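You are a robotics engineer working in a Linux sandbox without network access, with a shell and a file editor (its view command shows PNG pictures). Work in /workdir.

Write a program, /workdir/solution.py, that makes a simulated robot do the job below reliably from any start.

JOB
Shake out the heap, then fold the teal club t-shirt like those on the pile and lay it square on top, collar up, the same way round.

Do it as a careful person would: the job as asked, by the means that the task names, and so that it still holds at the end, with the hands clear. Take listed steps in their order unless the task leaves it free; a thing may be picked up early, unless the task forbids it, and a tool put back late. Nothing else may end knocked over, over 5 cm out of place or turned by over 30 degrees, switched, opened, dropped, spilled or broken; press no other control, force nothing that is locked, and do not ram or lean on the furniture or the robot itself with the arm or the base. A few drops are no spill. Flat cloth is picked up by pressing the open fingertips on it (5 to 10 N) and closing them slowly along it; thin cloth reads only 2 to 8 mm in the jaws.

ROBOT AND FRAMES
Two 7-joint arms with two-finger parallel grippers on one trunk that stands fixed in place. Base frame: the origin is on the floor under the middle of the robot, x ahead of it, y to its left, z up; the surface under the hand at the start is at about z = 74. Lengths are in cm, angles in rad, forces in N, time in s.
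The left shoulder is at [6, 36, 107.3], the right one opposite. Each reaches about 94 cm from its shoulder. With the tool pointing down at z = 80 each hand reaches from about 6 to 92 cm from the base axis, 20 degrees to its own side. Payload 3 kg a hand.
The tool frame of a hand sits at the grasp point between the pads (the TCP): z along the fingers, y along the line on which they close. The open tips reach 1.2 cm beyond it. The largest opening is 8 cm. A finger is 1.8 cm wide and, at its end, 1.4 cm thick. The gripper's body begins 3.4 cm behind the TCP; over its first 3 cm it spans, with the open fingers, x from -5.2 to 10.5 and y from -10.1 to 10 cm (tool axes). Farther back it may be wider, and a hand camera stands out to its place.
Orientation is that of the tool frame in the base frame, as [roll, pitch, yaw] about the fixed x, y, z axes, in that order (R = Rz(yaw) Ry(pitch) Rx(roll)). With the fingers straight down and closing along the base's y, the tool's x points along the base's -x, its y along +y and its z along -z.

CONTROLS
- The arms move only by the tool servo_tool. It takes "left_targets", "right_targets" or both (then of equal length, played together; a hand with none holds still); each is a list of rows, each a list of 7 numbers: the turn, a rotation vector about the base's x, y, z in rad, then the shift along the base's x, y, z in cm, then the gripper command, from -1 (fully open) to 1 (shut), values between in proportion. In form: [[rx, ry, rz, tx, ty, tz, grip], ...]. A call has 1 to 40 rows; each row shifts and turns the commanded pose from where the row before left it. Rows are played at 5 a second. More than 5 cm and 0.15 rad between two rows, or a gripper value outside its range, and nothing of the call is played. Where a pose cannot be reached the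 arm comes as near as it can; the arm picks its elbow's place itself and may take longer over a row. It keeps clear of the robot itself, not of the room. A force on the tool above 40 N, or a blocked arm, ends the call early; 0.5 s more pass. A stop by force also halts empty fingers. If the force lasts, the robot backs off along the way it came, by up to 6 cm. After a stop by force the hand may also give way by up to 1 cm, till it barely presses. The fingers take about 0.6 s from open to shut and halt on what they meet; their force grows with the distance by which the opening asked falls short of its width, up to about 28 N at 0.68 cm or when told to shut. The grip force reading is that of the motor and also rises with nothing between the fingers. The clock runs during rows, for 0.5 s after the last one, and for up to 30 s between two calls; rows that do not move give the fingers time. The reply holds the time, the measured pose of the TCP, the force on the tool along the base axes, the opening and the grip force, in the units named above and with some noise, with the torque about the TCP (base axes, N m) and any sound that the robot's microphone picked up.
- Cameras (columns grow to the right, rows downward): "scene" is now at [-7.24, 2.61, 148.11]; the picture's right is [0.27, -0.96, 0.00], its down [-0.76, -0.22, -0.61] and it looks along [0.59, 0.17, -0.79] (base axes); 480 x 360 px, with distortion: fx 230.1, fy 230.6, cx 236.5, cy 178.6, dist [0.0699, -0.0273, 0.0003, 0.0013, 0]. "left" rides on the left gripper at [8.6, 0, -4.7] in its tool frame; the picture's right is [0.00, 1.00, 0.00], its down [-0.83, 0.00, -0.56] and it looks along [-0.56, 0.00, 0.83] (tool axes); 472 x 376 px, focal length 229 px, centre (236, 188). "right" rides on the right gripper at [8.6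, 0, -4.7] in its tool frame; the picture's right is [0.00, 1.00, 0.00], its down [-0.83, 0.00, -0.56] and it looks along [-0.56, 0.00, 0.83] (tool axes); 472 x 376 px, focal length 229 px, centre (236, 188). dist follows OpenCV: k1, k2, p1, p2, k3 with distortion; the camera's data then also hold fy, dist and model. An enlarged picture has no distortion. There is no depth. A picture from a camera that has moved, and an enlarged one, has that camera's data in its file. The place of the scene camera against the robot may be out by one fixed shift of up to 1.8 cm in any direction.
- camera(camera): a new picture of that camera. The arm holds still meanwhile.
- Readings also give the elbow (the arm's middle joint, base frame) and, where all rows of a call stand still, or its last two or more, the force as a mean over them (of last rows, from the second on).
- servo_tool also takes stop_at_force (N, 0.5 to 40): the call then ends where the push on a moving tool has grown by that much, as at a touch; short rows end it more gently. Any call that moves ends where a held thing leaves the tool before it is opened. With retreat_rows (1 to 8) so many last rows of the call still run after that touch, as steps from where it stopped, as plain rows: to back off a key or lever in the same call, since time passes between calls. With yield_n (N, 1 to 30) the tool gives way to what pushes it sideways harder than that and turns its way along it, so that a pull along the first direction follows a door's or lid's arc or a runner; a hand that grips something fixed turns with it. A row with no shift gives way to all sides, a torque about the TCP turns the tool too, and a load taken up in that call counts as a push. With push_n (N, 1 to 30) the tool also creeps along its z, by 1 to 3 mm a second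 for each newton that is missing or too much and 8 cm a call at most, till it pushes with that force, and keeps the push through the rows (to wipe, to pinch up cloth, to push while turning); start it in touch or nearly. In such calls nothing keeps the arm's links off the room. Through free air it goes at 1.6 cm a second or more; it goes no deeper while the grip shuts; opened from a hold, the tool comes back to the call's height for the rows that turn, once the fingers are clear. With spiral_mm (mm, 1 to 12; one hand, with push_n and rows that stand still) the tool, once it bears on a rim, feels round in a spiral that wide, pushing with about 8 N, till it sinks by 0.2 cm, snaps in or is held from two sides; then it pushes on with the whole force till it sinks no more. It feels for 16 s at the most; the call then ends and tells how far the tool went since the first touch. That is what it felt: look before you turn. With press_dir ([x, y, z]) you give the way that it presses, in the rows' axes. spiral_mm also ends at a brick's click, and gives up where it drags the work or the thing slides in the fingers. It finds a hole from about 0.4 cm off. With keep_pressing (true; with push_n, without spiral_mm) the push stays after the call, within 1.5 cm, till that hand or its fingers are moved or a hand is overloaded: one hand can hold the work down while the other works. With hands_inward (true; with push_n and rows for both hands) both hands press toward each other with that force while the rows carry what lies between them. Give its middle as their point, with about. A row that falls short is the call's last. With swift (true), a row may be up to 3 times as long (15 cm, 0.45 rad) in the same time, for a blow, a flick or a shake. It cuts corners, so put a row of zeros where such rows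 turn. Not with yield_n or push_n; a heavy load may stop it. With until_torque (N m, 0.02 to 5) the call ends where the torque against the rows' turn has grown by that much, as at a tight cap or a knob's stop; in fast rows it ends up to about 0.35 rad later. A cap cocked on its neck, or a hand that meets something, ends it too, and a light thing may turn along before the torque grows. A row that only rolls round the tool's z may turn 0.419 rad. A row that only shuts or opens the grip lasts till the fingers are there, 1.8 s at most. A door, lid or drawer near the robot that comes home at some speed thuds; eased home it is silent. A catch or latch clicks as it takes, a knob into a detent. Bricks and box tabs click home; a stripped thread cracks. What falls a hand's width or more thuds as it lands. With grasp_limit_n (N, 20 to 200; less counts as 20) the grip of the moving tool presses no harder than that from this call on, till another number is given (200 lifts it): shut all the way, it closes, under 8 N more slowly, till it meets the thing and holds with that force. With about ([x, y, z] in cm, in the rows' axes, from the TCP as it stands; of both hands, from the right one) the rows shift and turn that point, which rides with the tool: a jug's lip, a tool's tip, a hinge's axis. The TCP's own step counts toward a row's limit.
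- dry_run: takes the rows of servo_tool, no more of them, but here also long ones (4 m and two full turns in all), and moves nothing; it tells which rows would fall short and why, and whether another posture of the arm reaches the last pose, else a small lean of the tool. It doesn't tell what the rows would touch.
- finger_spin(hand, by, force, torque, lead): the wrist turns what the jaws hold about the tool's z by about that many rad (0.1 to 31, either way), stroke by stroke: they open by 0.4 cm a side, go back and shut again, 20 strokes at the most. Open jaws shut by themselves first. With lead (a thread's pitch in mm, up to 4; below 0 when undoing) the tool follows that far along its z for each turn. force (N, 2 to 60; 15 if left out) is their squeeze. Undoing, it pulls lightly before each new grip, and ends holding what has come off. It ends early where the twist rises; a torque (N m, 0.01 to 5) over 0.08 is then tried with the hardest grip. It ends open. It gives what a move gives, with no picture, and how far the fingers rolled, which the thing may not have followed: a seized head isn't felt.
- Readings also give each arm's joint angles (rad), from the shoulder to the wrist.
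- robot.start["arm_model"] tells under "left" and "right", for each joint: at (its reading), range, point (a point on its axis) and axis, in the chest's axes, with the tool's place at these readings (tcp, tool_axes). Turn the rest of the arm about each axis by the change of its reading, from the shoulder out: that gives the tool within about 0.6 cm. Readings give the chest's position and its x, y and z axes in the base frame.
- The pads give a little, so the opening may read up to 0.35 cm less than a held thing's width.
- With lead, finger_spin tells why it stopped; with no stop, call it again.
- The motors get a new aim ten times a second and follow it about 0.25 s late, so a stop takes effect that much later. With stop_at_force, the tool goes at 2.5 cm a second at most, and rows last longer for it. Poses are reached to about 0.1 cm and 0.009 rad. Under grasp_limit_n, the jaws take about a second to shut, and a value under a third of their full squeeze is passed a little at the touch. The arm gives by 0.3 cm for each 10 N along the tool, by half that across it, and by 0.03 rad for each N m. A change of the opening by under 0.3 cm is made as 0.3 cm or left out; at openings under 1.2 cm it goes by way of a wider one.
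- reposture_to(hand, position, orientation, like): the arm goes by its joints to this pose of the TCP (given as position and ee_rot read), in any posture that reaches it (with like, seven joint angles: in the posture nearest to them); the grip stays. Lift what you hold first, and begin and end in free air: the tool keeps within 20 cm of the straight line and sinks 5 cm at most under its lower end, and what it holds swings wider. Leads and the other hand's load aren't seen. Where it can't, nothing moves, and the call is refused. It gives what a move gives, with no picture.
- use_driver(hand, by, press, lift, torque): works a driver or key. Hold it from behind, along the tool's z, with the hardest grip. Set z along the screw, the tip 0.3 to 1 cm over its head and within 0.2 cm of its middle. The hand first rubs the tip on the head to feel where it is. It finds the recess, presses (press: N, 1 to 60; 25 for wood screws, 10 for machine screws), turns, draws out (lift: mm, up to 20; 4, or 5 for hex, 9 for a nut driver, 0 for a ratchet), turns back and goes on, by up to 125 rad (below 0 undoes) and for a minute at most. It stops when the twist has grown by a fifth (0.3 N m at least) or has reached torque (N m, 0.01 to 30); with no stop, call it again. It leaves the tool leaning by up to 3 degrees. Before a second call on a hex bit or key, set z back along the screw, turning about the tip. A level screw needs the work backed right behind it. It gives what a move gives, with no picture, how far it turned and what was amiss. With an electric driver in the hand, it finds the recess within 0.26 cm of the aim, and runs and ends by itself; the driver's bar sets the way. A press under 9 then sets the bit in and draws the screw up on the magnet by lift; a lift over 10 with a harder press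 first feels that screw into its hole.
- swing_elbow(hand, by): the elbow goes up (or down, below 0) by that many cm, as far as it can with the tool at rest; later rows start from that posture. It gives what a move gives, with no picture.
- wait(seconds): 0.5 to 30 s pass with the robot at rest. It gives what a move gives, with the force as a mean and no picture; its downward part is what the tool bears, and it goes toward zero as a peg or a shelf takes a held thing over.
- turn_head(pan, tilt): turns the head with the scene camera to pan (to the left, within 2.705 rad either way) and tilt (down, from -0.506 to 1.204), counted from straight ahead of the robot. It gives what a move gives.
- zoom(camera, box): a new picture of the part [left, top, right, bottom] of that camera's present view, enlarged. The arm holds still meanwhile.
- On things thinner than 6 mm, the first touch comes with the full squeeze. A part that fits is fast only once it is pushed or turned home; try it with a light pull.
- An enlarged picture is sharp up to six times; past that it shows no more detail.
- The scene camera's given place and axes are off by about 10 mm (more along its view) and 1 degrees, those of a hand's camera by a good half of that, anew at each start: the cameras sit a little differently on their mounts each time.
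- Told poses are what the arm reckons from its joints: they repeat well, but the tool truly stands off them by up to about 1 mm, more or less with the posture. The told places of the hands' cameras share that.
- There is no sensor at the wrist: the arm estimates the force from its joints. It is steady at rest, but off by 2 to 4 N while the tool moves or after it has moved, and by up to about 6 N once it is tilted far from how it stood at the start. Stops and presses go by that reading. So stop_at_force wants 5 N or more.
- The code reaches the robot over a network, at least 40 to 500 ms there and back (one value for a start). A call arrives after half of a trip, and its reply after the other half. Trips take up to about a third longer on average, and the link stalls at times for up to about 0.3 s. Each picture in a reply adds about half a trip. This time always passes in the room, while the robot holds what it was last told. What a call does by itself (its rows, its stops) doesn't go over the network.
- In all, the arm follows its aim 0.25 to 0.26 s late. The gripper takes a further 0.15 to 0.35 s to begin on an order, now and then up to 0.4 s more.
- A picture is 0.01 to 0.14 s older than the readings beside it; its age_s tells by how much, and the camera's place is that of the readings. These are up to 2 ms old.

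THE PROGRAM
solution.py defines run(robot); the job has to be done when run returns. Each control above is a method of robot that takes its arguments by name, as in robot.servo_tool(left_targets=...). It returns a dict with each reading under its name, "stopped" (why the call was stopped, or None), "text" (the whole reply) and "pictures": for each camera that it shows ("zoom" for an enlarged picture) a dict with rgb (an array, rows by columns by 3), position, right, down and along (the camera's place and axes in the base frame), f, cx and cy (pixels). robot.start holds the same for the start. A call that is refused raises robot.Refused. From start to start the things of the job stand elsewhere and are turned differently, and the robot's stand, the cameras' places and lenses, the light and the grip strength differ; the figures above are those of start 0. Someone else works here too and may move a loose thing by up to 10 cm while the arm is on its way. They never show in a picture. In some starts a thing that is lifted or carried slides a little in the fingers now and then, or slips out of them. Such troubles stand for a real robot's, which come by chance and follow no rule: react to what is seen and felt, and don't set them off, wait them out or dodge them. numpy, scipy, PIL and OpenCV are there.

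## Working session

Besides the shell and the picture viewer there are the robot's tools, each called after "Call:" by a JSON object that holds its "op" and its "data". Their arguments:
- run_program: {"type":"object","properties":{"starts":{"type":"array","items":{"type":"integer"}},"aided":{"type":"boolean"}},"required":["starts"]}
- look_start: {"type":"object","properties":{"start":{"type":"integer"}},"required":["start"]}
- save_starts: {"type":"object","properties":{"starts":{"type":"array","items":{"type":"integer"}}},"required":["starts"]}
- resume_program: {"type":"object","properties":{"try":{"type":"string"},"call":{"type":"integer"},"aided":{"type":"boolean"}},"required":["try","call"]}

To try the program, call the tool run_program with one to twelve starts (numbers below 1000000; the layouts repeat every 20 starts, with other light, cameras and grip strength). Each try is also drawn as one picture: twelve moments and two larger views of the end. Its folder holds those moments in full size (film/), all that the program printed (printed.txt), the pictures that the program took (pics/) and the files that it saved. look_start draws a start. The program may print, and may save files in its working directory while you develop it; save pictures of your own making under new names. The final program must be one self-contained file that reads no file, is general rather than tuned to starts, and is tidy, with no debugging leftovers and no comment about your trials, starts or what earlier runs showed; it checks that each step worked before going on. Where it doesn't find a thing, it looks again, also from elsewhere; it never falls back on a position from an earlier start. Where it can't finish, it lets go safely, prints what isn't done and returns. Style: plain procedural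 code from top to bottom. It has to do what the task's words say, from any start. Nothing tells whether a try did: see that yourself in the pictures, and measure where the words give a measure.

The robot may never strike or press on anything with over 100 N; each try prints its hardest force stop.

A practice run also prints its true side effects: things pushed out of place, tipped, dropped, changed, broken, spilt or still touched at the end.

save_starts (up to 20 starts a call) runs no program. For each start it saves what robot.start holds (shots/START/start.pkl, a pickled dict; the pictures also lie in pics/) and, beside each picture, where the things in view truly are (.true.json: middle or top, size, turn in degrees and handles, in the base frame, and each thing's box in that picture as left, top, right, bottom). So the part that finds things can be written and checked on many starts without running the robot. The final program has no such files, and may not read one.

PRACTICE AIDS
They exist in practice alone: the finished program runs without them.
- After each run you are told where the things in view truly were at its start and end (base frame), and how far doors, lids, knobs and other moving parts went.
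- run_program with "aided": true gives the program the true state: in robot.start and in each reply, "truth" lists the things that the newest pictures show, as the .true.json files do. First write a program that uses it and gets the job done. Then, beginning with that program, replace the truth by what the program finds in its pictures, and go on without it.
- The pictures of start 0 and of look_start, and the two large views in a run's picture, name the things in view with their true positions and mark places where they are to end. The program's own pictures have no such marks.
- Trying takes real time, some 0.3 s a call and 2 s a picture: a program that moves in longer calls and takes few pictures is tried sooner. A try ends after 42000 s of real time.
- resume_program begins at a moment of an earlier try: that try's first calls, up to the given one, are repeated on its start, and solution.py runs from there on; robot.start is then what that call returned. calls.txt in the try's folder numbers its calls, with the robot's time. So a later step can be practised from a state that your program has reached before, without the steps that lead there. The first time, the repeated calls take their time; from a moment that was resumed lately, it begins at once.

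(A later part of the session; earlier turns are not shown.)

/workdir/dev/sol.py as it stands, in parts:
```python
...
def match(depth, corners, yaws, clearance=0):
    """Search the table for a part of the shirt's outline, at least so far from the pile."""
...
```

```bash
cd /workdir; for s in 53 63 68; do echo == $s; grep -B7 "LOST" runs/035_start$s/log.txt | cut -c1-260; done
```

```text
== 53
     r [ 63.7 -29.8 137.6] w 0.46 F [0.0, 3.9, 0.2] elb [  8. -36. 140.] q [ 0.19 -0.21 -0.01  1.73 -0.3   1.06 -1.3 ]
     TRUE [[64.0, -32.0, 137.5], [71.7, 3.6, 110.1], [69.8, 38.2, 137.3], [66.2, 4.7, 95.0]] neck [74.3, 33.7, 117.6] open 0.18 top 139.0
[70] servo_tool take_side/stretch rows 18 real 72 t 149.5 stopped in row 5 (right hand): the held thing left the tool; the commanded pose is now the measured one
     l [ 65.4  40.8 138.1] w 0.42 F [-1.3, 2.0, -1.5] elb [  8.  36. 140.] q [ 0.   -0.18  0.02  1.74 -0.5   1.01 -1.43]
     r [ 63.7 -34.4 137.7] w 0.0 F [-0.8, 2.1, -0.8] elb [  7. -36. 140.] q [ 0.16 -0.23 -0.07  1.76 -0.27  1.03 -1.38]
     TRUE [[70.2, 45.2, 75.0], [74.4, 50.9, 91.8], [69.5, 38.6, 135.4], [73.3, 50.9, 82.3]] neck [72.9, 40.1, 115.6] open 0.06 top 138.9
  # stretch 77.0 -> 75.2 [-0.5  3.7  0.1] [-0.8, 2.1, -0.8]
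  # LOST the shirt slipped from a hand t 149.5
--
     r [ 62.6 -16.7  75.7] w 4.98 F [-1.0, 0.5, 5.9] elb [ 33. -32. 126.] q [ 0.08  0.72  0.28  1.91 -0.58  0.67 -0.97]
     TRUE [[34.5, -15.2, 74.5], [68.7, -16.8, 74.2], [77.3, 29.8, 74.1], [42.6, 31.2, 74.6]] neck [46.4, 43.6, 74.2] open 0.8 top 77.3
[150] servo_tool take_line/pinch_layers/pinch rows 8 real 206 t 343.5 
     l [59.5 39.  75.5] w 0.38 F [-0.4, 2.0, 6.4] elb [ 30.  36. 129.] q [ 0.01  0.57 -0.06  2.23  0.09  0.34  1.48]
     r [ 62.6 -16.7  75.6] w 0.27 F [-0.4, 1.0, 5.7] elb [ 33. -32. 126.] q [ 0.08  0.73  0.28  1.91 -0.58  0.67 -0.97]
     TRUE [[34.5, -15.2, 74.5], [66.5, -17.3, 74.2], [76.9, 30.4, 74.2], [42.7, 31.3, 74.6]] neck [46.6, 43.6, 74.2] open 0.79 top 77.3
  # pinch pinch_layers {'l': ([59.5, 39.0, 75.5], 0.38), 'r': ([62.6, -16.7, 75.6], 0.27)} [(75.49, 7.5), (75.66, 5.9)] 8.7 
  # LOST the side could not be pinched t 343.5
--
[254] camera strip_only/take_half_line/look_down/photo rows 0 real 1 t None 
     TRUE [[40.2, -19.2, 74.2], [51.2, -19.2, 75.3], [39.7, 34.3, 75.2], [51.7, 30.0, 74.1]] neck [49.4, 45.5, 74.2] open 0.5 top 76.9
  # strip len 69.1 near [7.4 6.1 5.8 5.2 4.7 4.3 4. ] excess [-2.1 -1.5 -1.3 -1.  -0.9 -0.8 -0.6] off 1.7
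[255] servo_tool strip_only/take_half_line rows 11 real 4 t 591.6 
     l [ 33.1  35.8 112. ] w 8.02 F [-1.5, 0.6, 1.7] elb [-15.  37. 132.] q [ 0.03 -0.95 -0.02  2.72 -0.02  1.37  0.02]
     r [58.6  0.9 95.2] w 8.02 F [-0.3, -0.8, -0.3] elb [ 28. -32. 131.] q [-0.08  0.55  0.78  1.81 -0.45  0.98 -2.19]
     TRUE [[40.2, -19.2, 74.2], [51.2, -19.2, 75.3], [39.7, 34.3, 75.2], [51.7, 30.0, 74.1]] neck [49.4, 45.5, 74.2] open 0.5 top 76.9
  # LOST forced at take_half_line t 591.6
== 63
     TRUE [[23.8, -9.0, 72.9], [52.0, -9.3, 74.1], [78.0, 42.1, 74.5], [39.9, 42.0, 74.7]] neck [45.9, 55.3, 74.2] open 0.74 top 77.7
  # pinch pinch_layers {'l': ([63.0, 48.4, 75.5], 0.88), 'r': ([52.4, -7.7, 75.6], 0.35)} [(75.5, 6.8), (75.73, 7.1)] 9.5 
[67] servo_tool turn_print_up/take_line rows 10 real 54 t 168.8 stopped in row 4 (left hand): the held thing left the tool; the commanded pose is now the measured one
     l [59.4 49.6 97.3] w 0.0 F [-0.8, 0.8, 0.4] elb [ 18.  38. 138.] q [-0.08  0.13 -0.17  2.17  0.03  0.84  1.31]
     r [56.6 -7.8 97.5] w 0.35 F [0.0, 0.6, -0.3] elb [ 22. -31. 136.] q [ 0.04  0.28  0.54  1.98 -0.34  1.04 -0.71]
     TRUE [[23.6, -10.8, 71.1], [56.5, -9.4, 96.0], [72.3, 39.2, 74.4], [41.2, 39.6, 74.7]] neck [47.4, 53.0, 74.2] open 0.72 top 98.5
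  # SHORT {'l': ([59.0, 50.0, 97.0], [58.0, 50.0, 134.0]), 'r': ([57.0, -8.0, 98.0], [58.0, -8.0, 134.0])} stopped in row 4 (left hand): the held thing left the tool; the commanded pose is now the measured one ['turn_print_up', 'take_line']
  # LOST the shirt slipped from a hand t 168.8
--
     r [ 64.2 -16.2 138.1] w 0.0 F [-0.7, 3.2, 0.7] elb [ 12. -33. 139.] q [ 0.33 -0.06  0.1   1.54 -0.42  1.18 -1.08]
     TRUE [[63.2, 45.4, 74.2], [76.8, 61.3, 80.5], [70.5, 51.6, 123.3], [66.0, 62.7, 84.1]] neck [62.2, 59.5, 120.0] open 0.09 top 137.7
  # stretch 62 -> 66.1 [-0.3 -0.4 -0.5] [-0.7, 3.2, 0.7]
[149] servo_tool stretch/carry rows 1 real 34 t 372.3 
     l [ 63.9  50.2 138. ] w 0.38 F [-0.2, 0.2, -1.2] elb [  8.  38. 140.] q [ 0.07 -0.18 -0.31  1.68  0.11  1.03  1.3 ]
     r [ 64.3 -13.5 138.1] w 0.0 F [-0.3, 3.4, 0.5] elb [ 13. -32. 139.] q [ 0.35 -0.01  0.13  1.48 -0.45  1.22 -1.03]
     TRUE [[58.1, 49.7, 74.2], [67.1, 40.8, 77.7], [70.1, 51.3, 123.4], [67.8, 51.9, 82.8]] neck [62.1, 57.7, 119.0] open 0.06 top 138.1
  # LOST the shirt slipped from a hand t 372.3
--
     r [ 49.1 -25.8 129. ] w 0.45 F [-0.3, 2.4, -1.2] elb [ -5. -37. 138.] q [ 0.15 -0.59  0.06  2.21  0.04  1.12 -1.37]
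     TRUE [[55.0, -27.3, 82.7], [51.8, -29.2, 120.6], [54.1, -30.1, 87.2], [41.9, -14.5, 74.1]] neck [55.0, -14.7, 78.0] open 0.14 top 129.3
  # pinch take_tip {'l': ([49.2, -10.9, 78.9], 0.0)} [(80.08, 0.4)] 2.9 
[190] servo_tool take_lowest/take_tip rows 4 real 35 t 472.9 
     l [ 49.2   4.1 106. ] w 7.98 F [-0.4, -0.5, -0.1] elb [ 12.  32. 139.] q [ 0.5  -0.02  0.14  2.13  0.01  1.03 -0.94]
     r [ 49.1 -25.9 128.9] w 0.45 F [0.0, 0.7, -1.8] elb [ -5. -37. 138.] q [ 0.15 -0.59  0.06  2.21  0.04  1.12 -1.37]
     TRUE [[55.2, -27.2, 82.6], [51.9, -29.3, 120.6], [54.2, -29.9, 87.1], [41.9, -14.5, 74.1]] neck [55.1, -14.2, 77.5] open 0.14 top 129.2
  # LOST the tip of the shirt could not be pinched t 472.9
== 68
     TRUE [[67.9, -14.1, 74.2], [27.0, -14.4, 74.9], [50.0, 35.4, 75.4], [84.6, 36.6, 74.1]] neck [53.7, 50.7, 74.2] open 0.81 top 76.6
  # pinch pinch_layers {'l': ([68.0, 43.1, 75.5], 0.39), 'r': ([66.2, -11.4, 75.7], 0.75)} [(75.48, 9.5), (75.68, 7.1)] 8.4 
[67] servo_tool turn_print_up/take_line rows 10 real 54 t 177.5 stopped in row 4 (right hand): the held thing left the tool; the commanded pose is now the measured one
     l [66.6 41.7 96.1] w 0.39 F [-1.4, -0.6, -3.4] elb [ 23.  37. 135.] q [ 0.03  0.3  -0.12  1.96  0.04  0.89  1.36]
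     r [ 60.7 -14.3  96.3] w 0.0 F [1.3, 0.5, 0.1] elb [ 22. -32. 135.] q [ 0.12  0.29  0.32  1.97 -0.3   0.98 -0.83]
     TRUE [[71.3, -11.3, 74.2], [28.2, -8.9, 74.8], [56.4, 36.3, 79.6], [69.0, 43.0, 78.7]] neck [62.4, 50.5, 82.0] open 0.64 top 97.0
  # SHORT {'l': ([67.0, 42.0, 96.0], [66.0, 41.0, 134.0]), 'r': ([61.0, -14.0, 96.0], [58.0, -16.0, 134.0])} stopped in row 4 (right hand): the held thing left the tool; the commanded pose is now the measured one ['turn_print_up', 'take_line']
  # LOST the shirt slipped from a hand t 177.5
--
     r [ 62.3 -28.7 137.7] w 0.45 F [2.0, 1.9, -0.1] elb [  6. -32. 140.] q [-0.37 -0.28  0.48  1.78 -0.12  1.04 -1.28]
     TRUE [[63.0, -32.2, 137.5], [66.1, -3.0, 102.6], [72.6, 41.9, 138.0], [62.7, -13.8, 98.8]] neck [70.8, 22.0, 105.5] open 0.16 top 138.9
[105] servo_tool take_side/stretch rows 19 real 155 t 274.6 stopped in row 15 (right hand): the force on the tool changed by as much as was asked; the commanded pose now lies on the row's line, as far along as the tool got
     l [ 72.3  41.4 138.1] w 0.0 F [-1.2, 0.5, -2.7] elb [ 16.  36. 138.] q [ 0.09  0.04 -0.08  1.47 -0.48  1.04 -1.58]
     r [ 60.5 -41.6 137.9] w 0.45 F [0.0, 1.3, 0.3] elb [  4. -33. 140.] q [-0.38 -0.35  0.24  1.87 -0.02  0.98 -1.54]
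     TRUE [[61.2, -45.3, 137.8], [59.0, -62.9, 102.8], [60.6, -16.1, 75.1], [64.6, -53.8, 90.5]] neck [65.8, -38.9, 74.8] open 0.14 top 139.1
  # stretch 77.0 -> 83.9 [-1.5  0.8 -1.1] [0.0, 1.3, 0.3]
  # LOST the shirt slipped from a hand t 274.6
--
     TRUE [[40.0, -12.8, 74.2], [39.6, -8.2, 74.4], [46.6, 42.9, 75.8], [42.6, 32.9, 74.1]] neck [59.3, 48.3, 74.2] open 0.5 top 78.1
[215] servo_tool take_half_line/look_down rows 2 real 2 t 594.4 
     l [ 33.   35.9 112. ] w 7.98 F [-2.7, 1.3, 0.9] elb [-15.  37. 132.] q [ 0.02 -0.96 -0.01  2.73 -0.01  1.37  0.01]
     r [ 52.8  10.  115.2] w 7.98 F [-0.9, -1.7, 1.9] elb [ 26. -23. 129.] q [0.43 0.59 0.43 1.04 0.02 1.79 0.83]
     TRUE [[40.0, -12.8, 74.2], [39.6, -8.2, 74.4], [46.6, 42.9, 75.8], [42.6, 32.9, 74.1]] neck [59.3, 48.3, 74.2] open 0.5 top 78.1
[216] camera fold_shirt/take_half_line/look_down/photo rows 0 real 1 t None 
     TRUE [[40.0, -12.8, 74.2], [39.6, -8.2, 74.4], [46.6, 42.9, 75.8], [42.6, 32.9, 74.1]] neck [59.3, 48.3, 74.2] open 0.5 top 78.1
  # LOST the sides did not fold t 594.4
```

```bash
cd /workdir; cat dev/seq.py; cat dev/tab.py; cat dev/tail.py; cat dev/build.sh; ls runs/035_start53 | head -80
```

```text
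from fin import *
d=sys.argv[1]; fs=resurvey(d); print(G['table']['corner'],G['table']['yaw'],G['free_width'](),G['pile']['width'],G['camera_shift'])
calls=[l.split() for l in open(d+'/calls.txt')]; cams=[c for c in calls if c[3] in('camera','zoom')]; assert len(cams)==len(fs)
ims=[];lab=[]; lo,hi_=(int(sys.argv[2]),int(sys.argv[3])) if len(sys.argv)>2 else (0,9999)
for c,f in list(zip(cams,fs))[6:]:
    if not lo<=int(c[0])<=hi_ or 'scene' in f or 'zoom' in f: continue
    p=geo.load(f)
    if p['position'][2]<118: continue
    if 'right' in f and p['position'][1]>-20:
        p['position']=p['position']+G['camera_shift']
        try:
            r=G['find_strip'](p); print(c[:2],'strip %.1f'%r[1],(np.diff(r[2])[:,0]-G['pile']['width']).round(1),'off %.1f'%(r[3][0]-r[2][1:4].mean()))
        except G['Lost']: pass
    ims.append(draw(G['plan_view'](p,74.5)*1.2)[90:360,40:(500)]); lab.append('%s %.0fs %s'%(c[0],float(c[1]),f[-9:-4]))
mont(ims,7,274,161,labels=lab)
"""every flat lay, strip and placement of some runs, measured again from the pictures"""
from fin import *
import pickle
out={}
for d in sys.argv[1:]:
    try: fs=resurvey(d)
    except Exception as e: print(d,'no survey',repr(e)); continue
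    calls=[l.split() for l in open(d+'/calls.txt')]; cams=[c for c in calls if c[3] in('camera','zoom')]
    if len(cams)!=len(fs): print(d,'count',len(cams),len(fs)); continue
    print(d,'free %.1f'%G['free_width']())
    for i,(c,f) in list(enumerate(zip(cams,fs)))[6:]:
        if 'scene' in f: continue
        p=geo.load(f)
        if 'zoom' in f:
            p['position']=geo.load(fs[i-1])['position']+G['camera_shift']; print('   ',c[0],'      COLLAR %.1f'%G['find_collar'](p,79.55)); continue
        if p['position'][2]<118: continue
        try:
            if 'right' in f and p['position'][1]>-20:
                p['position']=p['position']+G['camera_shift']
                r=G['find_strip'](p); print('   ',c[0],'   STRIP %.1f'%r[1],(np.diff(r[2])[:,0]-G['pile']['width']).round(1),'off %.1f'%(r[3][0]-r[2][1:4].mean()),'print to far %.1f near %.1f'%(r[2][1:4,1].mean()-r[3][0],r[3][0]-r[2][1:4,0].mean()))
            elif 'left' in f:
                m=G['find_shirt'](p)
                if G['area'](m)<2250: continue
                depth,motif=G['depth_map'](m),G['printed'](G['plan_view'](p,74.5),m)
                pose=G['match'](depth,G['OUTLINE'],range(-28,29,4))[0]; u,ue=G['refine'](depth,G['UPPER'],pose); l,le=G['find_hem'](depth,pose)
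                if ue>1.3: continue
                a=G['area'](motif); q=G['shirt_coordinates'](u,G['PLAN'][motif]) if a>25 else None
                print('   ',c[0],'span %.1f'%np.linalg.norm(G['on_shirt'](u,G['SHOULDER_HOLD'])-G['on_shirt'](l,G['HEM_CORNER']-2)),'tuck %.1f'%(69.5-G['shirt_coordinates'](u,G['on_shirt'](l,G['HEM_CORNER']))[1]),'flat ue %.2f le %.2f twist %+.1f area %d'%(ue,le,u[2]-l[2],G['area'](m)),'' if q is None else 'print %d mean %.1f far %.1f'%(a,q[:,0].mean(),np.percentile(q[:,0],99.5)))
        except G['Lost']: pass


# ---- development wrapper ----
import contextlib, time, sys, traceback, pickle
TRUTH = {}
COUNT = [0]
T_LIMIT, T_MAX, VERBOSE = 620, 720, False


def truly(hand):
    th = TRUTH.get('teal club t-shirt')
    return th and np.linalg.norm(np.array(th['own_corners'] + [th['neck']]) - position(hand), axis=1).round().astype(int).tolist()


def note(*a):
    global T_LIMIT
    if a[0] == 'flat':
        T_LIMIT = max(T_LIMIT, min(now['t'] + 130, T_MAX))
    if str(a[0]).split()[0] in ('LOST', 'PLACED', 'calls', 'DONE') or 'Error' in str(a[0]) and 'time limit' not in str(a[0]) or VERBOSE:
        print(*a, file=sys.__stdout__, flush=True)
    print('  #', *a, flush=True)


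def show(name, im, *pts):
    im = np.ascontiguousarray(np.clip(im, 0, 255).astype(np.uint8))
    for p, c in zip(pts, [(255, 0, 0), (255, 255, 0), (0, 0, 255), (255, 0, 255)] * 3):
        for q in np.reshape(p, (-1, 2)):
            cv2.circle(im, tuple(int(v) for v in to_pixels(q)), 2 if np.size(p) < 40 else 0, c, -1)
    cv2.imwrite(f'd{COUNT[0]:03d}_{name}.png', im[..., ::-1])


def hook(*a):
    pass


def placed(mask, centre, yaw, bulge, wide):
    pc = pile_coordinates(PLAN[mask > 0]); L, W = pile['length'] / 2, pile['width'] / 2
    cuts = [pc[abs(pc[:, 0] - a) < 2.5, 1] for a in (-14, -6, 2, 7, 12)]
    note('PLACED print', pile_coordinates(centre).round(1), round(yaw - pile['yaw']), 'far %.1f near %.1f' % (pc[:, 0].max() - L, -pc[:, 0].min() - L),
         'left', np.round([c.max() - W for c in cuts], 1), 'right', np.round([-c.min() - W for c in cuts], 1), 'bulge %.1f wide %.1f' % (bulge, wide), 't', now['t'])
    if TRUTH: note('truth', TRUTH['teal club t-shirt'])


def rel():
    th = TRUTH['teal club t-shirt']; c = np.array(th['own_corners'] + [th['neck']]); l, r = position('left'), position('right')
    u = unit(l - r); q = (c - (l + r) / 2) @ np.array([u, np.cross(u, [0, 0, 1]), [0, 0, 1]]).T
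    return ' '.join('(%5.1f %5.1f %5.1f)' % tuple(v) for v in q)


class Spy:
    def __init__(self, robot):
        self.robot, self.start, self.Refused = robot, robot.start, robot.Refused

    def __getattr__(self, name):
        def call(**kw):
            t = time.time()
            r = getattr(self.robot, name)(**kw)
            COUNT[0] += 1
            who = '/'.join(f.name for f in traceback.extract_stack()[-6:-1] if f.name not in ('run', 'job', 'move', 'play', 'act', '<module>'))
            n = len(kw.get('left_targets') or kw.get('right_targets') or [])
            s = f"[{COUNT[0]}] {name} {who} rows {n} real {time.time()-t:.0f} t {r.get('t')} {r.get('stopped') or ''}"
            if name not in ('camera', 'zoom', 'dry_run', 'turn_head'):
                for h in ('left', 'right'):
                    s += f"\n     {h[0]} {np.round(r[h+'_position'],1)} w {r[h+'_width']} F {r[h+'_ft_force']} elb {np.round(r[h+'_elbow'])} q {np.round(r[h+'_joint angles'],2)}"
            for th in r.get('truth') or []:
                TRUTH[th['name']] = th
                if 'teal' in th['name']:
                    s += f"\n     TRUE {th['own_corners']} neck {th['neck']} open {th['lies_open']} top {th['top_z']}"
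            print(s, flush=True)
            return r
        return call


job = run


def run(robot):
    t = time.time()
    with contextlib.redirect_stdout(open('log.txt', 'w')):
        try:
            job(Spy(robot))
        except Exception:
            note(traceback.format_exc()[-400:])
        note('calls', COUNT[0], 'sim', now.get('t'), 'real', round(time.time() - t))
#!/bin/bash
cd /workdir
if [ "$1" = final ]; then grep -v '#D$' dev/sol.py > solution.py; else cat dev/sol.py dev/tail.py $1 > solution.py; fi
python3 -c "import ast;ast.parse(open('solution.py').read())" && wc -l solution.py
calls.txt
d011_pile.png
d017_heap.png
d027_tip.png
d038_tip.png
d047_scene.png
d051_diagonal.png
d055_sleeve.png
d066_tip.png
d081_heap.png
d093_tip.png
d104_tip.png
d113_scene.png
d117_diagonal.png
d129_flat.png
d139_flat.png
d162_heap.png
d174_tip.png
d185_tip.png
d194_scene.png
d198_diagonal.png
d202_sleeve.png
d213_tip.png
d222_scene.png
d226_diagonal.png
d238_flat.png
d251_pile.png
d254_strip.png
d262_heap.png
d274_tip.png
d285_tip.png
film
film.png
log.txt
pics
printed.txt
solution.py
state.pkl
```

```bash
cd /workdir; python3 - <<'E'
import cv2,numpy as np,glob
fs=['runs/035_start53/d129_flat.png','runs/035_start53/d139_flat.png']+sorted(glob.glob('runs/035_start66/d*_flat.png'))+sorted(glob.glob('runs/035_start66/d*_strip.png'))+sorted(glob.glob('runs/035_start63/d*_flat.png'))+sorted(glob.glob('runs/035_start68/d*_flat.png'))+sorted(glob.glob('runs/035_start68/d*_strip.png'))
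ims=[]
for f in fs:
    im=cv2.imread(f)[40:380,20:440]; im=cv2.resize(im,(378,306)); cv2.putText(im,f[14:],(3,14),0,0.5,(0,0,255),1); ims.append(im)
while len(ims)%5: ims.append(ims[0]*0)
cv2.imwrite('m0.png',np.vstack([np.hstack(ims[i:i+5]) for i in range(0,len(ims),5)]))
E
```

```text
(no output)
```

View /workdir/m0.png

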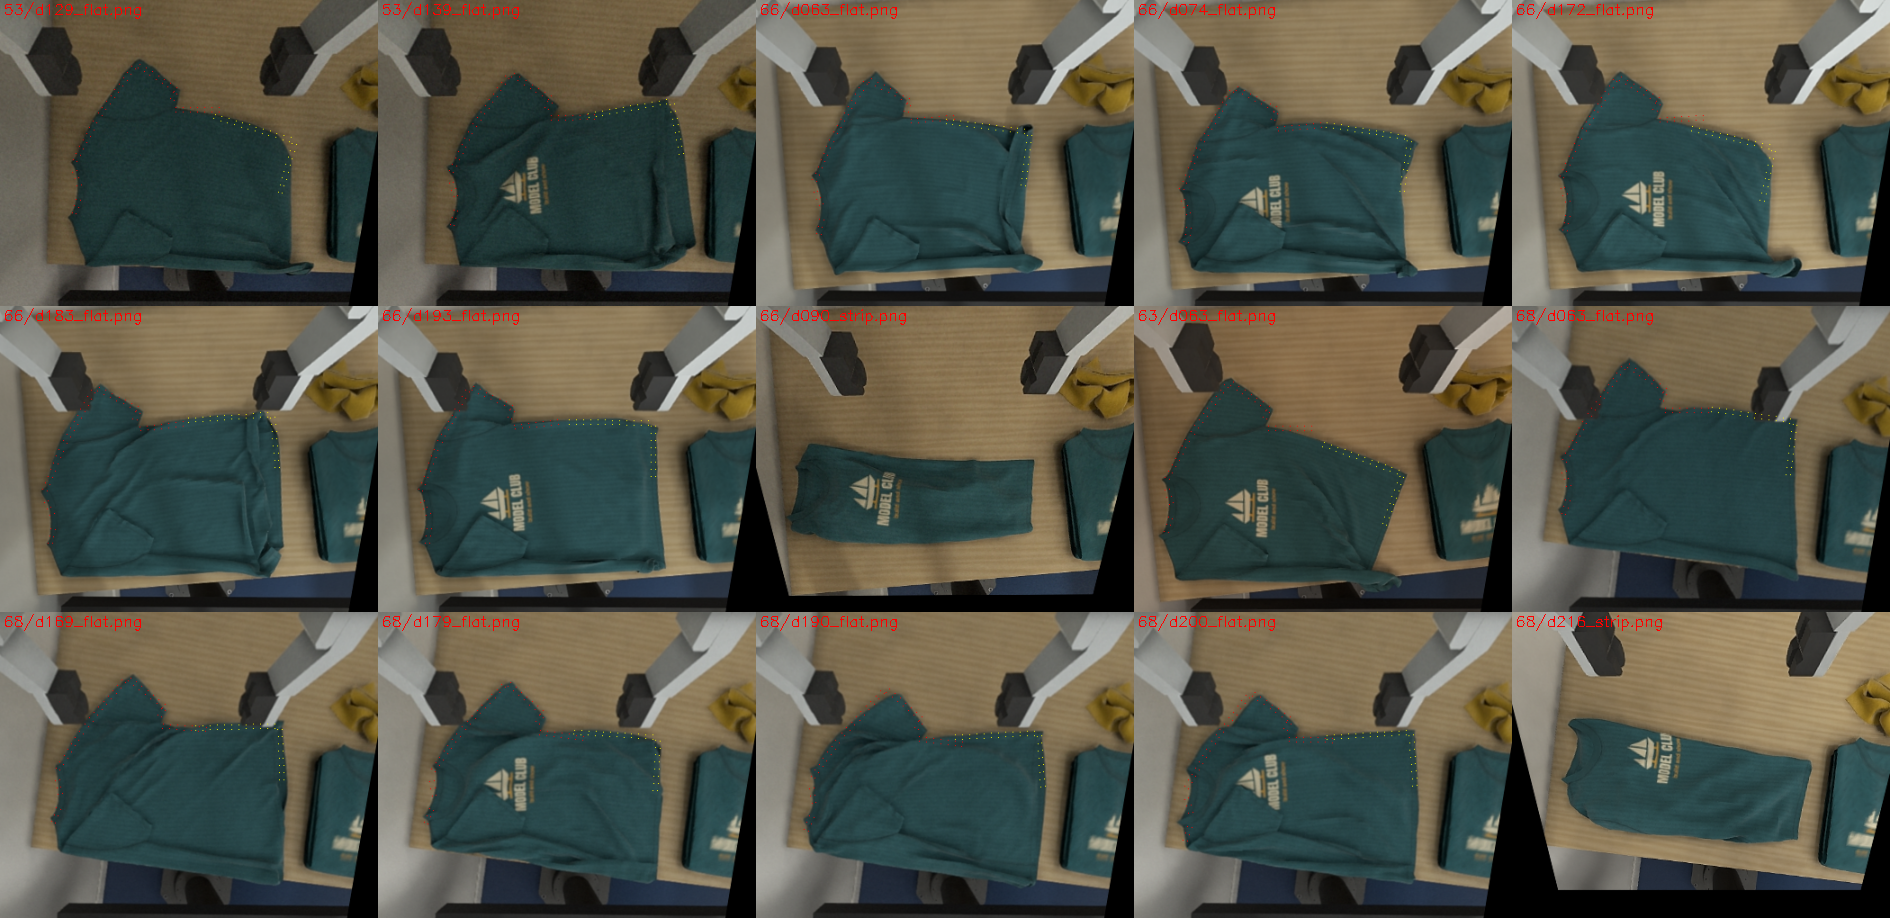

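```bash
cd /workdir; python3 - <<'E'
import glob,re
for d in sorted(glob.glob('runs/03[45]_start*'))+sorted(glob.glob('runs/02[5-9]_start*')):
    try: L=[l.strip() for l in open(d+'/log.txt') if l.startswith('  #')]
    except: continue
    i=0
    while i<len(L):
        if L[i].startswith('# stretch'):
            s=[]
            while i<len(L) and L[i].startswith('# stretch'):
                m=re.match(r'# stretch (\S+) -> (\S+) \[(.*?)\] ?(\[.*\])?',L[i])
                try: s.append('%s>%s(L%s R%s)'%(m[1],m[2],m[3].split()[1],m[4].split(',')[1] if m[4] else ''))
                except: s.append(L[i][10:40])
                i+=1
            nx=[l for l in L[i:i+5] if re.match(r'# +(holds|LOST|diagonal|flat)',l)][:2]
            out=[]
            for l in nx:
                if 'holds' in l:
                    try:
                        a,b=[eval(x) for x in re.findall(r'\[.*?\]',l)]
                        n=['h0','h1','s1','s0','nk']; out.append('%s:%d %s:%d'%(n[a.index(min(a))],min(a),n[b.index(min(b))],min(b)))
                    except: pass
                else: out.append(l[2:22])
            print(d[5:],' '.join(s),'|',' '.join(out))
        else: i+=1
E
```

```text
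034_start45 77.0>79.9(L-1.8 R 4.7) | s0:1 h1:3 diagonal 0.29 11.2 [
034_start45 62>59.7(L-3. R 5.3) | s1:15 h1:3 flat 0.41 0.14 [41.2
034_start49 76.1>74.5(L-3.8 R 4.3) | s0:1 h1:2 diagonal 0.74 15.8 [
034_start49 77.0>79.5(L-4.2 R 2.4) | s0:2 h1:2 diagonal 0.7 9.7 [ 6
034_start49 77.0>80.6(L-2.8 R 3.2) | s0:2 h1:2 diagonal 0.57 7.9 [ 
034_start49 62>63.4(L-3.1 R 2.9) | s1:14 h1:2 flat 0.47 0.28 [51.5
034_start49 68.3>74.7(L-5.4 R 3.5) | h0:19 nk:16 diagonal 1.17 32.3 [
034_start49 70.1>67.0(L-1.8 R 4.8) | h1:15 nk:1 diagonal 0.88 24.1 [
034_start49 75.1>71.8(L-3.4 R 5.7) | h0:21 nk:5 diagonal 1.29 7.3 [ 
034_start49 74.9>72.4(L-2.3 R 5.5) | h1:16 nk:3 diagonal 0.86 24.4 [
034_start49 72.4>70.7(L-2.8 R 4.7) | h0:13 nk:8 diagonal 0.79 23.1 [
034_start50 77.0>76.2(L-2.6 R 3.6) | s0:13 h1:4 diagonal 1.12 14.6 [
034_start50 71.4>73.6(L-3.8 R 5.7) | s0:3 h1:6 diagonal 1.36 31.2 [
034_start50 77.0>72.7(L-0.6 R 5.7) | s0:6 h1:4 diagonal 0.85 10.9 [
034_start50 77.0>75.1(L-1.9 R 5.3) | s1:4 h0:4 diagonal 0.34 12.2 [
034_start50 62>59.4(L-3.6 R 4.2) | s0:16 h0:4 flat 0.63 0.27 [44.6
034_start50 66.4>66.9(L-1.7 R 2.9) | nk:11 h0:3 diagonal 1.45 31.0 [
034_start50 77.0>72.9(L-1.1 R 3.7) | h1:7 s0:3 diagonal 1.57 20.6 [
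034_start50 77.0>73.2(L-2.1 R 5.1) | s1:4 h0:4 diagonal 0.32 17.9 [
034_start50 62>58.1(L-2.5 R 5.7) | s0:15 h0:4 flat 0.59 0.3 [45.4 
034_start52 76.8>79.1(L-3.7 R 8.2) | s0:2 h1:3 diagonal 0.26 15.0 [
034_start52 62>57.7(L-2.7 R 10.3) | s1:16 h1:3 flat 0.55 0.1 [40.9 
034_start53 69.6>79.0(L-2.6 R 2.8) | s1:3 h0:2 diagonal 0.33 8.0 [ 
034_start53 62>61.2(L-1.2 R 1.8) | s0:15 h0:2 flat 0.53 0.11 [45.7
034_start53 70.6>72.0(L-0.5 R 3.7) | h0:18 s1:16 diagonal 1.5 30.0 [ 
034_start53 69.1>73.6(L-1.7 R 2.6) | s0:2 h1:1 diagonal 0.41 10.3 [
034_start53 62>59.9(L-2. R 3.2) | s1:16 h1:2 flat 0.57 1.45 [45.6
034_start53 77.0>78.0(L-1.6 R 3.9) | h1:2 s0:2 diagonal 1.5 24.3 [ 
034_start53 77.0>77.2(L-3.2 R 5.0) | s1:3 h0:3 diagonal 0.42 9.8 [ 
034_start53 62>60.3(L-2.2 R 4.1) | s0:16 h0:3 flat 0.62 0.07 [45.7
034_start53 76.2>73.9(L-2. R 3.6) | nk:7 h1:2 diagonal 1.37 23.9 [
034_start54 77.0>77.3(L-3.3 R 3.2) | s0:2 h1:3 diagonal 0.3 11.0 [ 
034_start54 62>59.8(L-0.7 R 1.8) 62>60.4(L-0.2 R 4.2) | s1:17 h1:3 flat 0.51 0.16 [43.4
034_start55 58.9>63.9(L-2.5 R 4.9) | nk:3 h1:12 diagonal 0.94 36.5 [
034_start55 77.0>75.1(L-3.2 R 7.6) | h0:2 s1:3 diagonal 1.51 29.2 [
034_start55 70.7>68.7(L0.2 R 4.3) | s0:2 h1:3 diagonal 0.44 13.2 [
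034_start55 62>57.0(L-1.9 R 6.3) | s1:15 h1:3 flat 0.46 0.11 [45.3
034_start56 62.9>74.4(L-2.8 R 5.6) | s1:3 h0:2 diagonal 1.24 24.1 [
034_start56 77.0>72.8(L-0.4 R 5.1) | s1:2 h0:2 diagonal 0.39 8.1 [ 
034_start56 62>61.0(L-1.4 R 4.4) | s0:16 h0:2 flat 0.31 0.07 [43.1
034_start57 73.6>78.2(L0.2 R -0.8) 73.6>82.6(L-3.4 R 1.7) | s0:1 h1:2 diagonal 0.25 9.1 [ 
034_start57 62>63.2(L-3.1 R 1.9) | s1:16 h1:2 flat 0.45 0.41 [41.5
034_start58 57.1>56.6(L-4.5 R 1.6) | s0:4 s1:2 diagonal 1.19 34.2 [
034_start58 74.4>68.6(L0.7 R 11.6) | h1:12 nk:2 diagonal 1.38 33.5 [
034_start58 77.0>77.1(L-5.7 R 3.5) | s1:2 h0:4 diagonal 0.4 8.5 [ 5
034_start58 62>60.9(L-1.2 R 0.7) 62>62.4(L-2.8 R 3.6) | s0:16 h0:4 flat 0.61 0.06 [47.4
034_start59 77.0>79.8(L-0.8 R 5.8) | s0:2 h1:3 diagonal 0.24 10.9 [
034_start59 62>60.2(L-3.7 R 5.5) | s1:18 h1:3 flat 0.47 0.09 [39.9
034_start69 77.0>76.4(L-1.7 R 4.7) | s0:1 h1:3 diagonal 0.53 16.9 [
034_start69 62>56.8(L-4.2 R 9.8) | s1:18 h1:4 flat 0.52 0.07 [47.2
035_start49 77.0>73.7(L-4.1 R 5.4) | s0:2 s1:2 LOST the hem corner 
035_start49 77.0>82.7(L-3.8 R 1.9) | s1:2 h0:2 diagonal 0.78 6.5 [ 
035_start49 62>65.0(L-3.5 R 3.0) | s0:18 h0:2 flat 0.51 0.22 [48.7
035_start49 77.0>80.3(L1.3 R -1.5) | LOST the shirt slipp
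035_start49 77.0>81.7(L-2.4 R 2.3) | h0:3 s1:1 diagonal 1.21 22.8 [
035_start49 69.1>73.0(L-2.3 R 2.7) | s0:2 h1:3 diagonal 0.42 9.8 [ 
035_start49 62>61.8(L-2.1 R 3.0) | s1:15 h1:3 flat 0.46 0.3 [51.9 
035_start50 74.0>70.3(L-3. R 7.8) | nk:4 h1:12 diagonal 0.97 25.4 [
035_start50 73.5>68.7(L-2.3 R 6.6) | h0:13 nk:10 diagonal 1.41 32.5 [
035_start50 71.3>65.0(L1.2 R 10.9) | s0:4 h0:19 diagonal 0.9 14.1 [ 
035_start50 77.0>74.0(L-1.6 R 6.5) | s1:3 h0:2 diagonal 0.23 13.0 [
035_start50 62>58.4(L-1.4 R 2.8) | s0:16 h0:3 flat 0.81 0.19 [43.4
035_start50 63.6>69.4(L-2.8 R 4.2) | nk:3 h1:5 diagonal 0.84 6.2 [ 
035_start50 62>61.7(L-3. R 4.2) | s1:12 h1:4 flat 1.96 0.13 [16. 
035_start50 72.4>71.4(L-1.8 R 4.6) | nk:6 h0:2 diagonal 1.56 43.7 [
035_start53 69.8>73.2(L-2.1 R 3.1) | s1:3 h0:3 diagonal 1.34 26.4 [
035_start53 77.0>75.2(L3.7 R 2.1) | LOST the shirt slipp
035_start53 77.0>79.3(L-3. R 2.9) | s0:2 h1:2 diagonal 0.34 9.7 [ 
035_start53 62>61.4(L-2.4 R 3.4) | s1:15 h1:2 flat 0.48 0.85 [46.8
035_start53 77.0>78.1(L-4.6 R 5.3) | s1:2 h0:3 diagonal 1.33 27.3 [
035_start53 75.3>73.6(L-1.8 R 5.7) | s1:4 h0:1 diagonal 0.73 7.5 [ 
035_start53 62>61.5(L-2.4 R 3.2) | s0:17 h0:2 flat 0.47 0.16 [42.9
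035_start53 74.5>76.6(L-4.6 R 5.7) | s1:13 h0:1
035_start60 74.9>72.5(L-2.6 R 3.5) | s0:1 h1:4 diagonal 0.28 12.6 [
035_start60 62>57.0(L-0.4 R 6.4) | s1:18 h1:4 flat 0.58 0.16 [42.8
035_start60 73.0>69.8(L-1.8 R 3.8) | s1:3 h0:3 diagonal 1.33 9.4 [ 
035_start60 76.6>77.3(L-3. R 9.0) | s0:1 h1:2 diagonal 0.31 9.9 [ 
035_start60 62>63.7(L-2.6 R 6.5) | s1:16 h1:2 flat 0.47 0.07 [43.4
035_start61 74.1>80.0(L-1.3 R 3.0) | s1:3 h0:3 diagonal 0.33 9.2 [ 
035_start61 62>62.7(L-2.9 R 4.2) | s0:17 h0:3 flat 0.55 0.63 [41.3
035_start61 73.1>80.1(L-1.4 R 1.9) | s0:2 h1:3 diagonal 0.28 10.6 [
035_start61 62>63.9(L-3. R 4.5) | s1:17 h1:5 flat 0.27 0.92 [42.2
035_start61 77.0>86.0(L-3.3 R 5.1) | s1:2 h0:2
035_start62 77.0>78.9(L-1.7 R 1.3) | s0:2 h1:2 diagonal 0.33 9.4 [ 
035_start62 62>63.3(L-3.7 R 2.4) | s1:18 h1:2 flat 0.71 0.35 [39.8
035_start62 77.0>75.6(L-1.8 R 2.4) | s1:3 h0:2 diagonal 1.11 9.1 [ 
035_start62 69.8>73.3(L-2.9 R 2.6) | s0:3 h1:2 diagonal 0.29 11.1 [
035_start62 62>61.5(L-5.2 R 2.3) | s1:17 h1:2 flat 0.4 0.07 [41.5 
035_start63 67.1>72.5(L-1.9 R 5.5) | s1:1 h0:4 diagonal 0.3 13.9 [ 
035_start63 62>58.5(L-1.7 R 9.0) | s0:16 h0:4 flat 0.55 0.07 [43.4
035_start63 77.0>77.2(L-1.4 R 7.9) | s1:6 h0:3 diagonal 1.25 16.1 [
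035_start63 76.4>78.1(L-3.4 R 8.0) | s0:3 h1:2 diagonal 0.27 10.3 [
035_start63 62>66.1(L-0.4 R 3.2) | LOST the shirt slipp
035_start63 74.2>79.9(L-3.5 R 7.6) | s1:3 h0:4 diagonal 0.24 17.2 [
035_start63 62>59.0(L-2. R 8.8) | s0:16 h0:4
035_start64 63.2>75.0(L-2.1 R 3.8) | s1:1 h0:2 diagonal 0.28 11.5 [
035_start64 62>59.9(L-1.1 R 3.4) | s0:16 h0:3 flat 0.63 0.3 [42.2 
035_start64 74.2>76.6(L-2.7 R 3.0) | s1:2 h0:18 diagonal 1.07 4.4 [ 
035_start64 77.0>72.9(L-1.9 R 6.6) | s0:3 h1:3 diagonal 0.45 12.0 [
035_start64 62>59.0(L-0.4 R 1.2) 62>60.7(L-1.4 R 3.8) | s1:17 h1:3 flat 0.65 0.1 [42.2 
035_start65 77.0>72.2(L-4.1 R 8.2) | s0:1 s1:4 s0:1 h1:4
035_start65 76>77.6(L-3.2 R 4.9) | s0:1 h1:4 diagonal 0.24 12.7 [
035_start65 62>61.3(L-3.9 R 5.4) | s1:16 h1:3 flat 0.48 0.19 [42.3
035_start65 77.0>79.8(L-3.5 R 4.2) | s1:3 h0:2 diagonal 0.33 10.1 [
035_start65 62>62.0(L-3.8 R 4.9) | s0:16 h0:2 flat 0.51 0.06 [42.1
035_start66 77.0>75.6(L-1.8 R 1.2) | s0:2 h1:3 diagonal 0.29 15.3 [
035_start66 62>57.1(L-1.6 R 3.9) | s1:16 h1:3 flat 0.55 0.16 [41.1
035_start66 77.0>76.5(L-3.9 R 2.6) | nk:5 h0:3 diagonal 1.39 22.7 [
035_start66 77.0>75.9(L-3.1 R 1.9) | s1:3 h0:3 diagonal 0.29 11.6 [
035_start66 62>60.3(L-2.7 R 1.8) | s0:16 h0:3 flat 0.61 0.64 [42.1
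035_start67 74.4>77.0(L-2.8 R 1.2) | s0:3 h1:2 diagonal 0.26 10.5 [
035_start67 62>60.2(L-4.3 R 2.9) | s1:16 h1:2 flat 0.43 0.08 [43. 
035_start67 38.0>45.6(L2.1 R -0.5) 38.0>49.6(L0.3 R -1.3) | LOST the shirt slipp
035_start67 73.4>74.6(L-2.6 R 3.0) | h1:10 nk:12 diagonal 1.49 4.2 [ 
035_start67 71.2>71.9(L-3.5 R 3.2) | h0:13 nk:2 diagonal 0.89 13.7 [
035_start67 74.5>69.8(L-2.6 R 8.3) | h1:19 nk:6 diagonal 0.9 21.7 [3
035_start67 73.8>76.2(L-3.6 R 3.6) | s1:2 h0:2 diagonal 0.27 12.5 [
035_start67 62>61.1(L-3.9 R 2.6) | s0:16 h0:3
035_start68 75.5>81.9(L-3.1 R 4.4) | s0:2 h1:2 diagonal 0.52 9.5 [ 
035_start68 62>60.9(L-4.3 R 5.4) | s1:17 h1:2 flat 0.48 0.54 [48.3
035_start68 77.0>83.9(L0.8 R 1.3) | LOST the shirt slipp
035_start68 70.8>76.9(L-4.3 R 5.1) | s0:3 h1:5 diagonal 0.53 9.6 [ 
035_start68 62>60.6(L-3.2 R 3.8) | s1:18 h1:6 flat 0.37 0.33 [47.8
035_start68 66.9>74.2(L-2.8 R 3.3) | 
026_start17 65.6>77.4(L-0.4 R 3.0) 65.6>77.4(L-0.1 R 3.2) | s0:2 h1:2 diagonal 0.24 5.0 [ 
026_start17 62>64.1(L-1.6 R 5.6) | s1:15 h1:2 flat 0.43 0.13 [44.7
026_start20 74.1>84.1(L-5.1 R 3.9) | s0:2 h1:4 diagonal 0.3 5.9 [ 5
026_start20 62>62.7(L-3.2 R 1.8) | s1:15 h1:4 flat 0.61 0.23 [42.4
026_start23 65.9>68.5(L-0.9 R 4.2) 65.9>70.7(L-0.8 R 4.3) | s1:2 h0:8 diagonal 0.24 14.6 [
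026_start23 62>56.4(L-1.7 R 5.8) | s0:16 h0:8 flat 0.71 3.0 [43.5 
026_start23 77.0>89.0(L0.8 R 2.4) 77.0>89.0(L0. R 2.6) | nk:6 nk:87 diagonal 1.7 53.8 [ 
026_start23 74.0>76.0(L-0.9 R 3.0) 74.0>79.0(L-1.1 R 3.7) | s1:10 h0:2 diagonal 1.1 9.7 [ 4
026_start23 77.0>73.0(L0.3 R 4.6) 77.0>74.0(L1.1 R 5.5) | s0:3 h1:3 diagonal 0.32 7.2 [ 
026_start23 62>61.8(L-2.9 R 2.9) | s1:16 h1:3 flat 0.41 0.6 [43.1 
026_start25 77.0>74.1(L-2.4 R 7.1) | s0:2 h1:12 diagonal 0.78 23.5 [
026_start25 77.0>76.2(L-2.7 R 5.5) | s1:4 h0:3 diagonal 0.2 7.8 [ 5
026_start25 62>62.2(L-3.6 R 3.8) | s0:18 h0:2 flat 0.6 0.09 [40.  
026_start25 75.7>74.5(L-3.3 R 5.0) | h1:5 s0:1 diagonal 1.5 26.1 [ 
026_start25 71.2>76.2(L-2.6 R 4.6) | s1:3 h0:3 diagonal 0.24 7.5 [ 
026_start25 62>62.4(L-3.8 R 4.5) | s0:17 h0:3 flat 0.54 0.06 [41.5
026_start26 71.3>79.9(L-2.4 R 4.9) | s0:1 h1:2 diagonal 0.25 7.1 [ 
026_start26 62>62.8(L-4.4 R 5.1) | s1:16 h1:2 flat 0.36 0.2 [42.6 
026_start27 77.0>80.7(L-0.2 R 2.6) 77.0>83.1(L-0.4 R 4.8) | s0:3 h1:0 diagonal 0.31 7.5 [ 
026_start27 62>61.3(L-3.5 R 2.5) | s1:16 h1:0 flat 0.48 0.12 [41.8
026_start31 77.0>80.4(L-2.2 R 2.0) | s0:2 h1:3 diagonal 0.28 7.4 [ 
026_start31 62>59.3(L-1.3 R 3.0) | s1:15 h1:3 flat 0.44 0.15 [41.7
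026_start31 71.5>73.5(L-2.6 R 3.6) | h0:14 s1:8 diagonal 1.31 34.2 [
026_start31 77.0>73.9(L-1.1 R 3.0) 77.0>78.1(L-2.2 R 4.9) | s0:3 h1:3 diagonal 0.49 9.5 [ 
026_start31 62>60.5(L-1.8 R 3.1) | s1:16 h1:3 flat 0.48 0.44 [42. 
026_start33 68.4>79.9(L-2.3 R 0.5) | s1:2 h0:1 diagonal 0.28 4.5 [ 
026_start33 62>65.3(L-2.9 R 3.9) | s0:16 h0:1 flat 0.49 0.07 [42.6
026_start36 77.0>83.0(L-4.3 R 5.4) | s1:2 h0:2 diagonal 0.3 12.2 [ 
026_start36 62>60.2(L-5. R 4.8) | s0:16 h0:2 flat 0.57 0.68 [43.3
026_start38 77.0>77.2(L-1.1 R 1.9) 77.0>80.3(L-1.2 R 4.6) | s0:1 h1:1 diagonal 0.19 8.8 [ 
026_start38 62>59.7(L-2.6 R 3.4) | s1:17 h1:1 flat 0.36 0.14 [44.6
026_start39 76.0>81.3(L-3.4 R 2.3) | s1:3 h0:3 diagonal 0.19 4.6 [ 
026_start39 62>62.8(L-1.7 R 2.0) | s0:17 h0:3 flat 0.4 0.28 [42.4 
026_start9 77.0>74.9(L-1.4 R 0.1) | s0:2 h1:3 diagonal 0.54 13.3 [
026_start9 62>57.8(L-0.7 R 3.4) 62>58.6(L-1.2 R 5.1) | s1:17 h1:3 flat 0.59 0.11 [50.3
028_start19 77.0>76.8(L-5.1 R 4.0) | s0:3 h1:3 diagonal 1.07 17.7 [
028_start19 77.0>77.6(L-2.7 R 4.7) | h0:4 s1:1 diagonal 1.21 39.2 [
028_start19 77.0>72.6(L-1.3 R 6.8) | s0:2 h1:3 diagonal 0.55 12.1 [
028_start19 62>62.0(L-1.6 R 3.0) | s1:17 h1:4 flat 0.45 0.34 [42.7
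028_start21 67.7>79.1(L-1.9 R 2.0) | s1:2 h0:1 diagonal 0.23 7.5 [ 
028_start21 62>63.9(L-3.9 R 5.3) | s0:16 h0:1 flat 0.5 0.13 [44.  
028_start22 77.0>80.9(L-3.2 R 5.6) | s0:2 h1:2 diagonal 0.21 11.4 [
028_start22 62>59.1(L-2.9 R 5.6) | s1:18 h1:2 flat 0.47 0.13 [40.1
028_start24 67.4>66.2(L-5.2 R 2.1) | nk:3 h1:5 diagonal 0.94 34.0 [
028_start24 77.0>84.4(L-5.2 R 4.7) | s0:2 h1:2 diagonal 0.46 10.5 [
028_start24 62>62.9(L-3. R 5.2) | s1:17 h1:3 flat 0.38 0.12 [40.9
028_start28 74.9>76.5(L-1.1 R 3.4) 74.9>79.4(L-2.5 R 5.1) | s0:1 h1:3 diagonal 0.23 9.6 [ 
028_start28 62>59.0(L-2.6 R 2.3) | s1:16 h1:3 flat 0.57 0.08 [54.8
028_start30 71.3>70.5(L-1. R 1.9) 71.3>73.8(L-2.9 R 3.8) | nk:6 h0:5 diagonal 1.07 29.1 [
028_start30 71.8>78.8(L-2.2 R 4.2) | nk:6 h0:2 diagonal 1.2 28.4 [ 
028_start30 77.0>75.7(L-1.7 R 3.5) | s1:3 h0:2 diagonal 1.13 9.3 [ 
028_start30 77.0>71.8(L0.3 R 0.3) 77.0>77.5(L-2.6 R 2.6) | s0:3 h1:3 diagonal 0.21 6.5 [ 
028_start30 62>61.8(L-3.5 R 1.6) | s1:16 h1:4 flat 0.29 0.24 [44.6
028_start32 74.1>85.0(L-4.4 R 4.5) | s0:2 h1:1 diagonal 0.41 6.2 [ 
028_start32 62>63.5(L-3.2 R 3.4) | s1:16 h1:1 flat 0.49 0.18 [40.9
028_start32 77.0>80.8(L-2.2 R 3.3) | h1:4 s0:2 LOST the shirt slipp
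028_start32 70.8>82.5(L-3.7 R 3.7) | s0:2 h1:1 diagonal 0.2 5.3 [ 5
028_start32 62>62.6(L-2.9 R 3.3) | s1:16 h1:1 flat 0.54 0.11 [41.4
028_start33 65.0>69.7(L-5.5 R 3.8) | nk:2 h1:10 diagonal 0.97 22.6 [
028_start33 70.4>75.8(L-2.3 R 2.9) | h0:15 nk:14 diagonal 1.5 38.8 [ 
028_start33 75.4>81.0(L-3.1 R 2.0) | s0:3 h1:1 diagonal 0.39 4.8 [ 
028_start33 62>65.3(L-4.8 R 3.6) | s1:16 h1:1 flat 0.46 0.06 [41.1
028_start34 77.0>81.2(L-2.6 R 4.8) | s0:1 h1:2 diagonal 0.24 6.5 [ 
028_start34 62>63.0(L-3.8 R 5.7) | s1:16 h1:2 flat 0.54 0.28 [41.6
028_start35 67.0>78.4(L-1.6 R 3.4) | s1:2 h0:2 diagonal 0.36 9.1 [ 
028_start35 62>61.0(L-3.5 R 2.8) | s0:16 h0:2 flat 0.63 3.0 [42.  
028_start35 71.3>81.6(L-2.9 R 3.3) | h0:2 s1:2 diagonal 1.53 26.2 [
028_start35 72.3>75.2(L-1.3 R 2.3) | s0:3 h1:1 diagonal 0.21 4.7 [ 
028_start35 62>64.5(L-4.6 R 3.2) | s1:18 h1:1 flat 0.4 0.06 [42.5 
028_start35 63.0>72.3(L-2.1 R 2.3) | h1:17 s0:14 diagonal 1.3 6.4 [ 2
028_start35 71.6>72.1(L-3.1 R 3.8) | h1:22 nk:2 diagonal 0.8 18.4 [3
028_start35 69.0>69.2(L-2.5 R 2.7) | h0:16 s1:3 diagonal 1.28 8.1 [ 
028_start37 71.3>79.5(L-3. R 3.3) | s0:2 h1:1 diagonal 0.28 5.7 [ 
028_start37 62>62.4(L-1.2 R 5.3) | s1:18 h1:1 flat 0.49 0.09 [40.4
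028_start37 75.4>78.0(L-2.9 R 4.7) | nk:15 h1:6 diagonal 1.36 9.9 [ 
028_start37 67.5>75.2(L-2. R 6.5) | nk:1 h1:3 diagonal 1.39 10.2 [
028_start37 76.3>75.8(L-4.2 R 4.2) | s1:3 h0:1 diagonal 0.38 8.5 [ 
028_start37 62>59.1(L-0.4 R 0.8) 62>59.5(L0.7 R 3.8) | s0:17 h0:1 flat 0.58 0.22 [40. 
028_start37 66.4>75.4(L-3. R 2.9) | nk:9 h0:2
028_start38 77.0>72.5(L-0.5 R 6.7) 77.0>73.8(L-2.1 R 7.5) | s0:1 h1:9 diagonal 0.77 28.7 [
028_start38 75.1>81.4(L-2. R 2.5) | s0:1 h1:2 diagonal 1.08 14.8 [
028_start38 77.0>74.1(L-1.6 R 6.6) | h0:3 s1:1 diagonal 1.45 24.7 [
028_start38 70.6>74.3(L-2.2 R 2.8) | s0:1 h1:1 diagonal 0.41 6.9 [ 
028_start38 62>62.0(L-2. R 1.8) | s1:16 h1:1 flat 0.42 0.09 [44.9
028_start38 65.9>74.6(L-2.9 R 4.1) | h0:18 nk:11 diagonal 1.48 37.7 [
028_start38 72.4>75.9(L-1.6 R 1.1) | 
```

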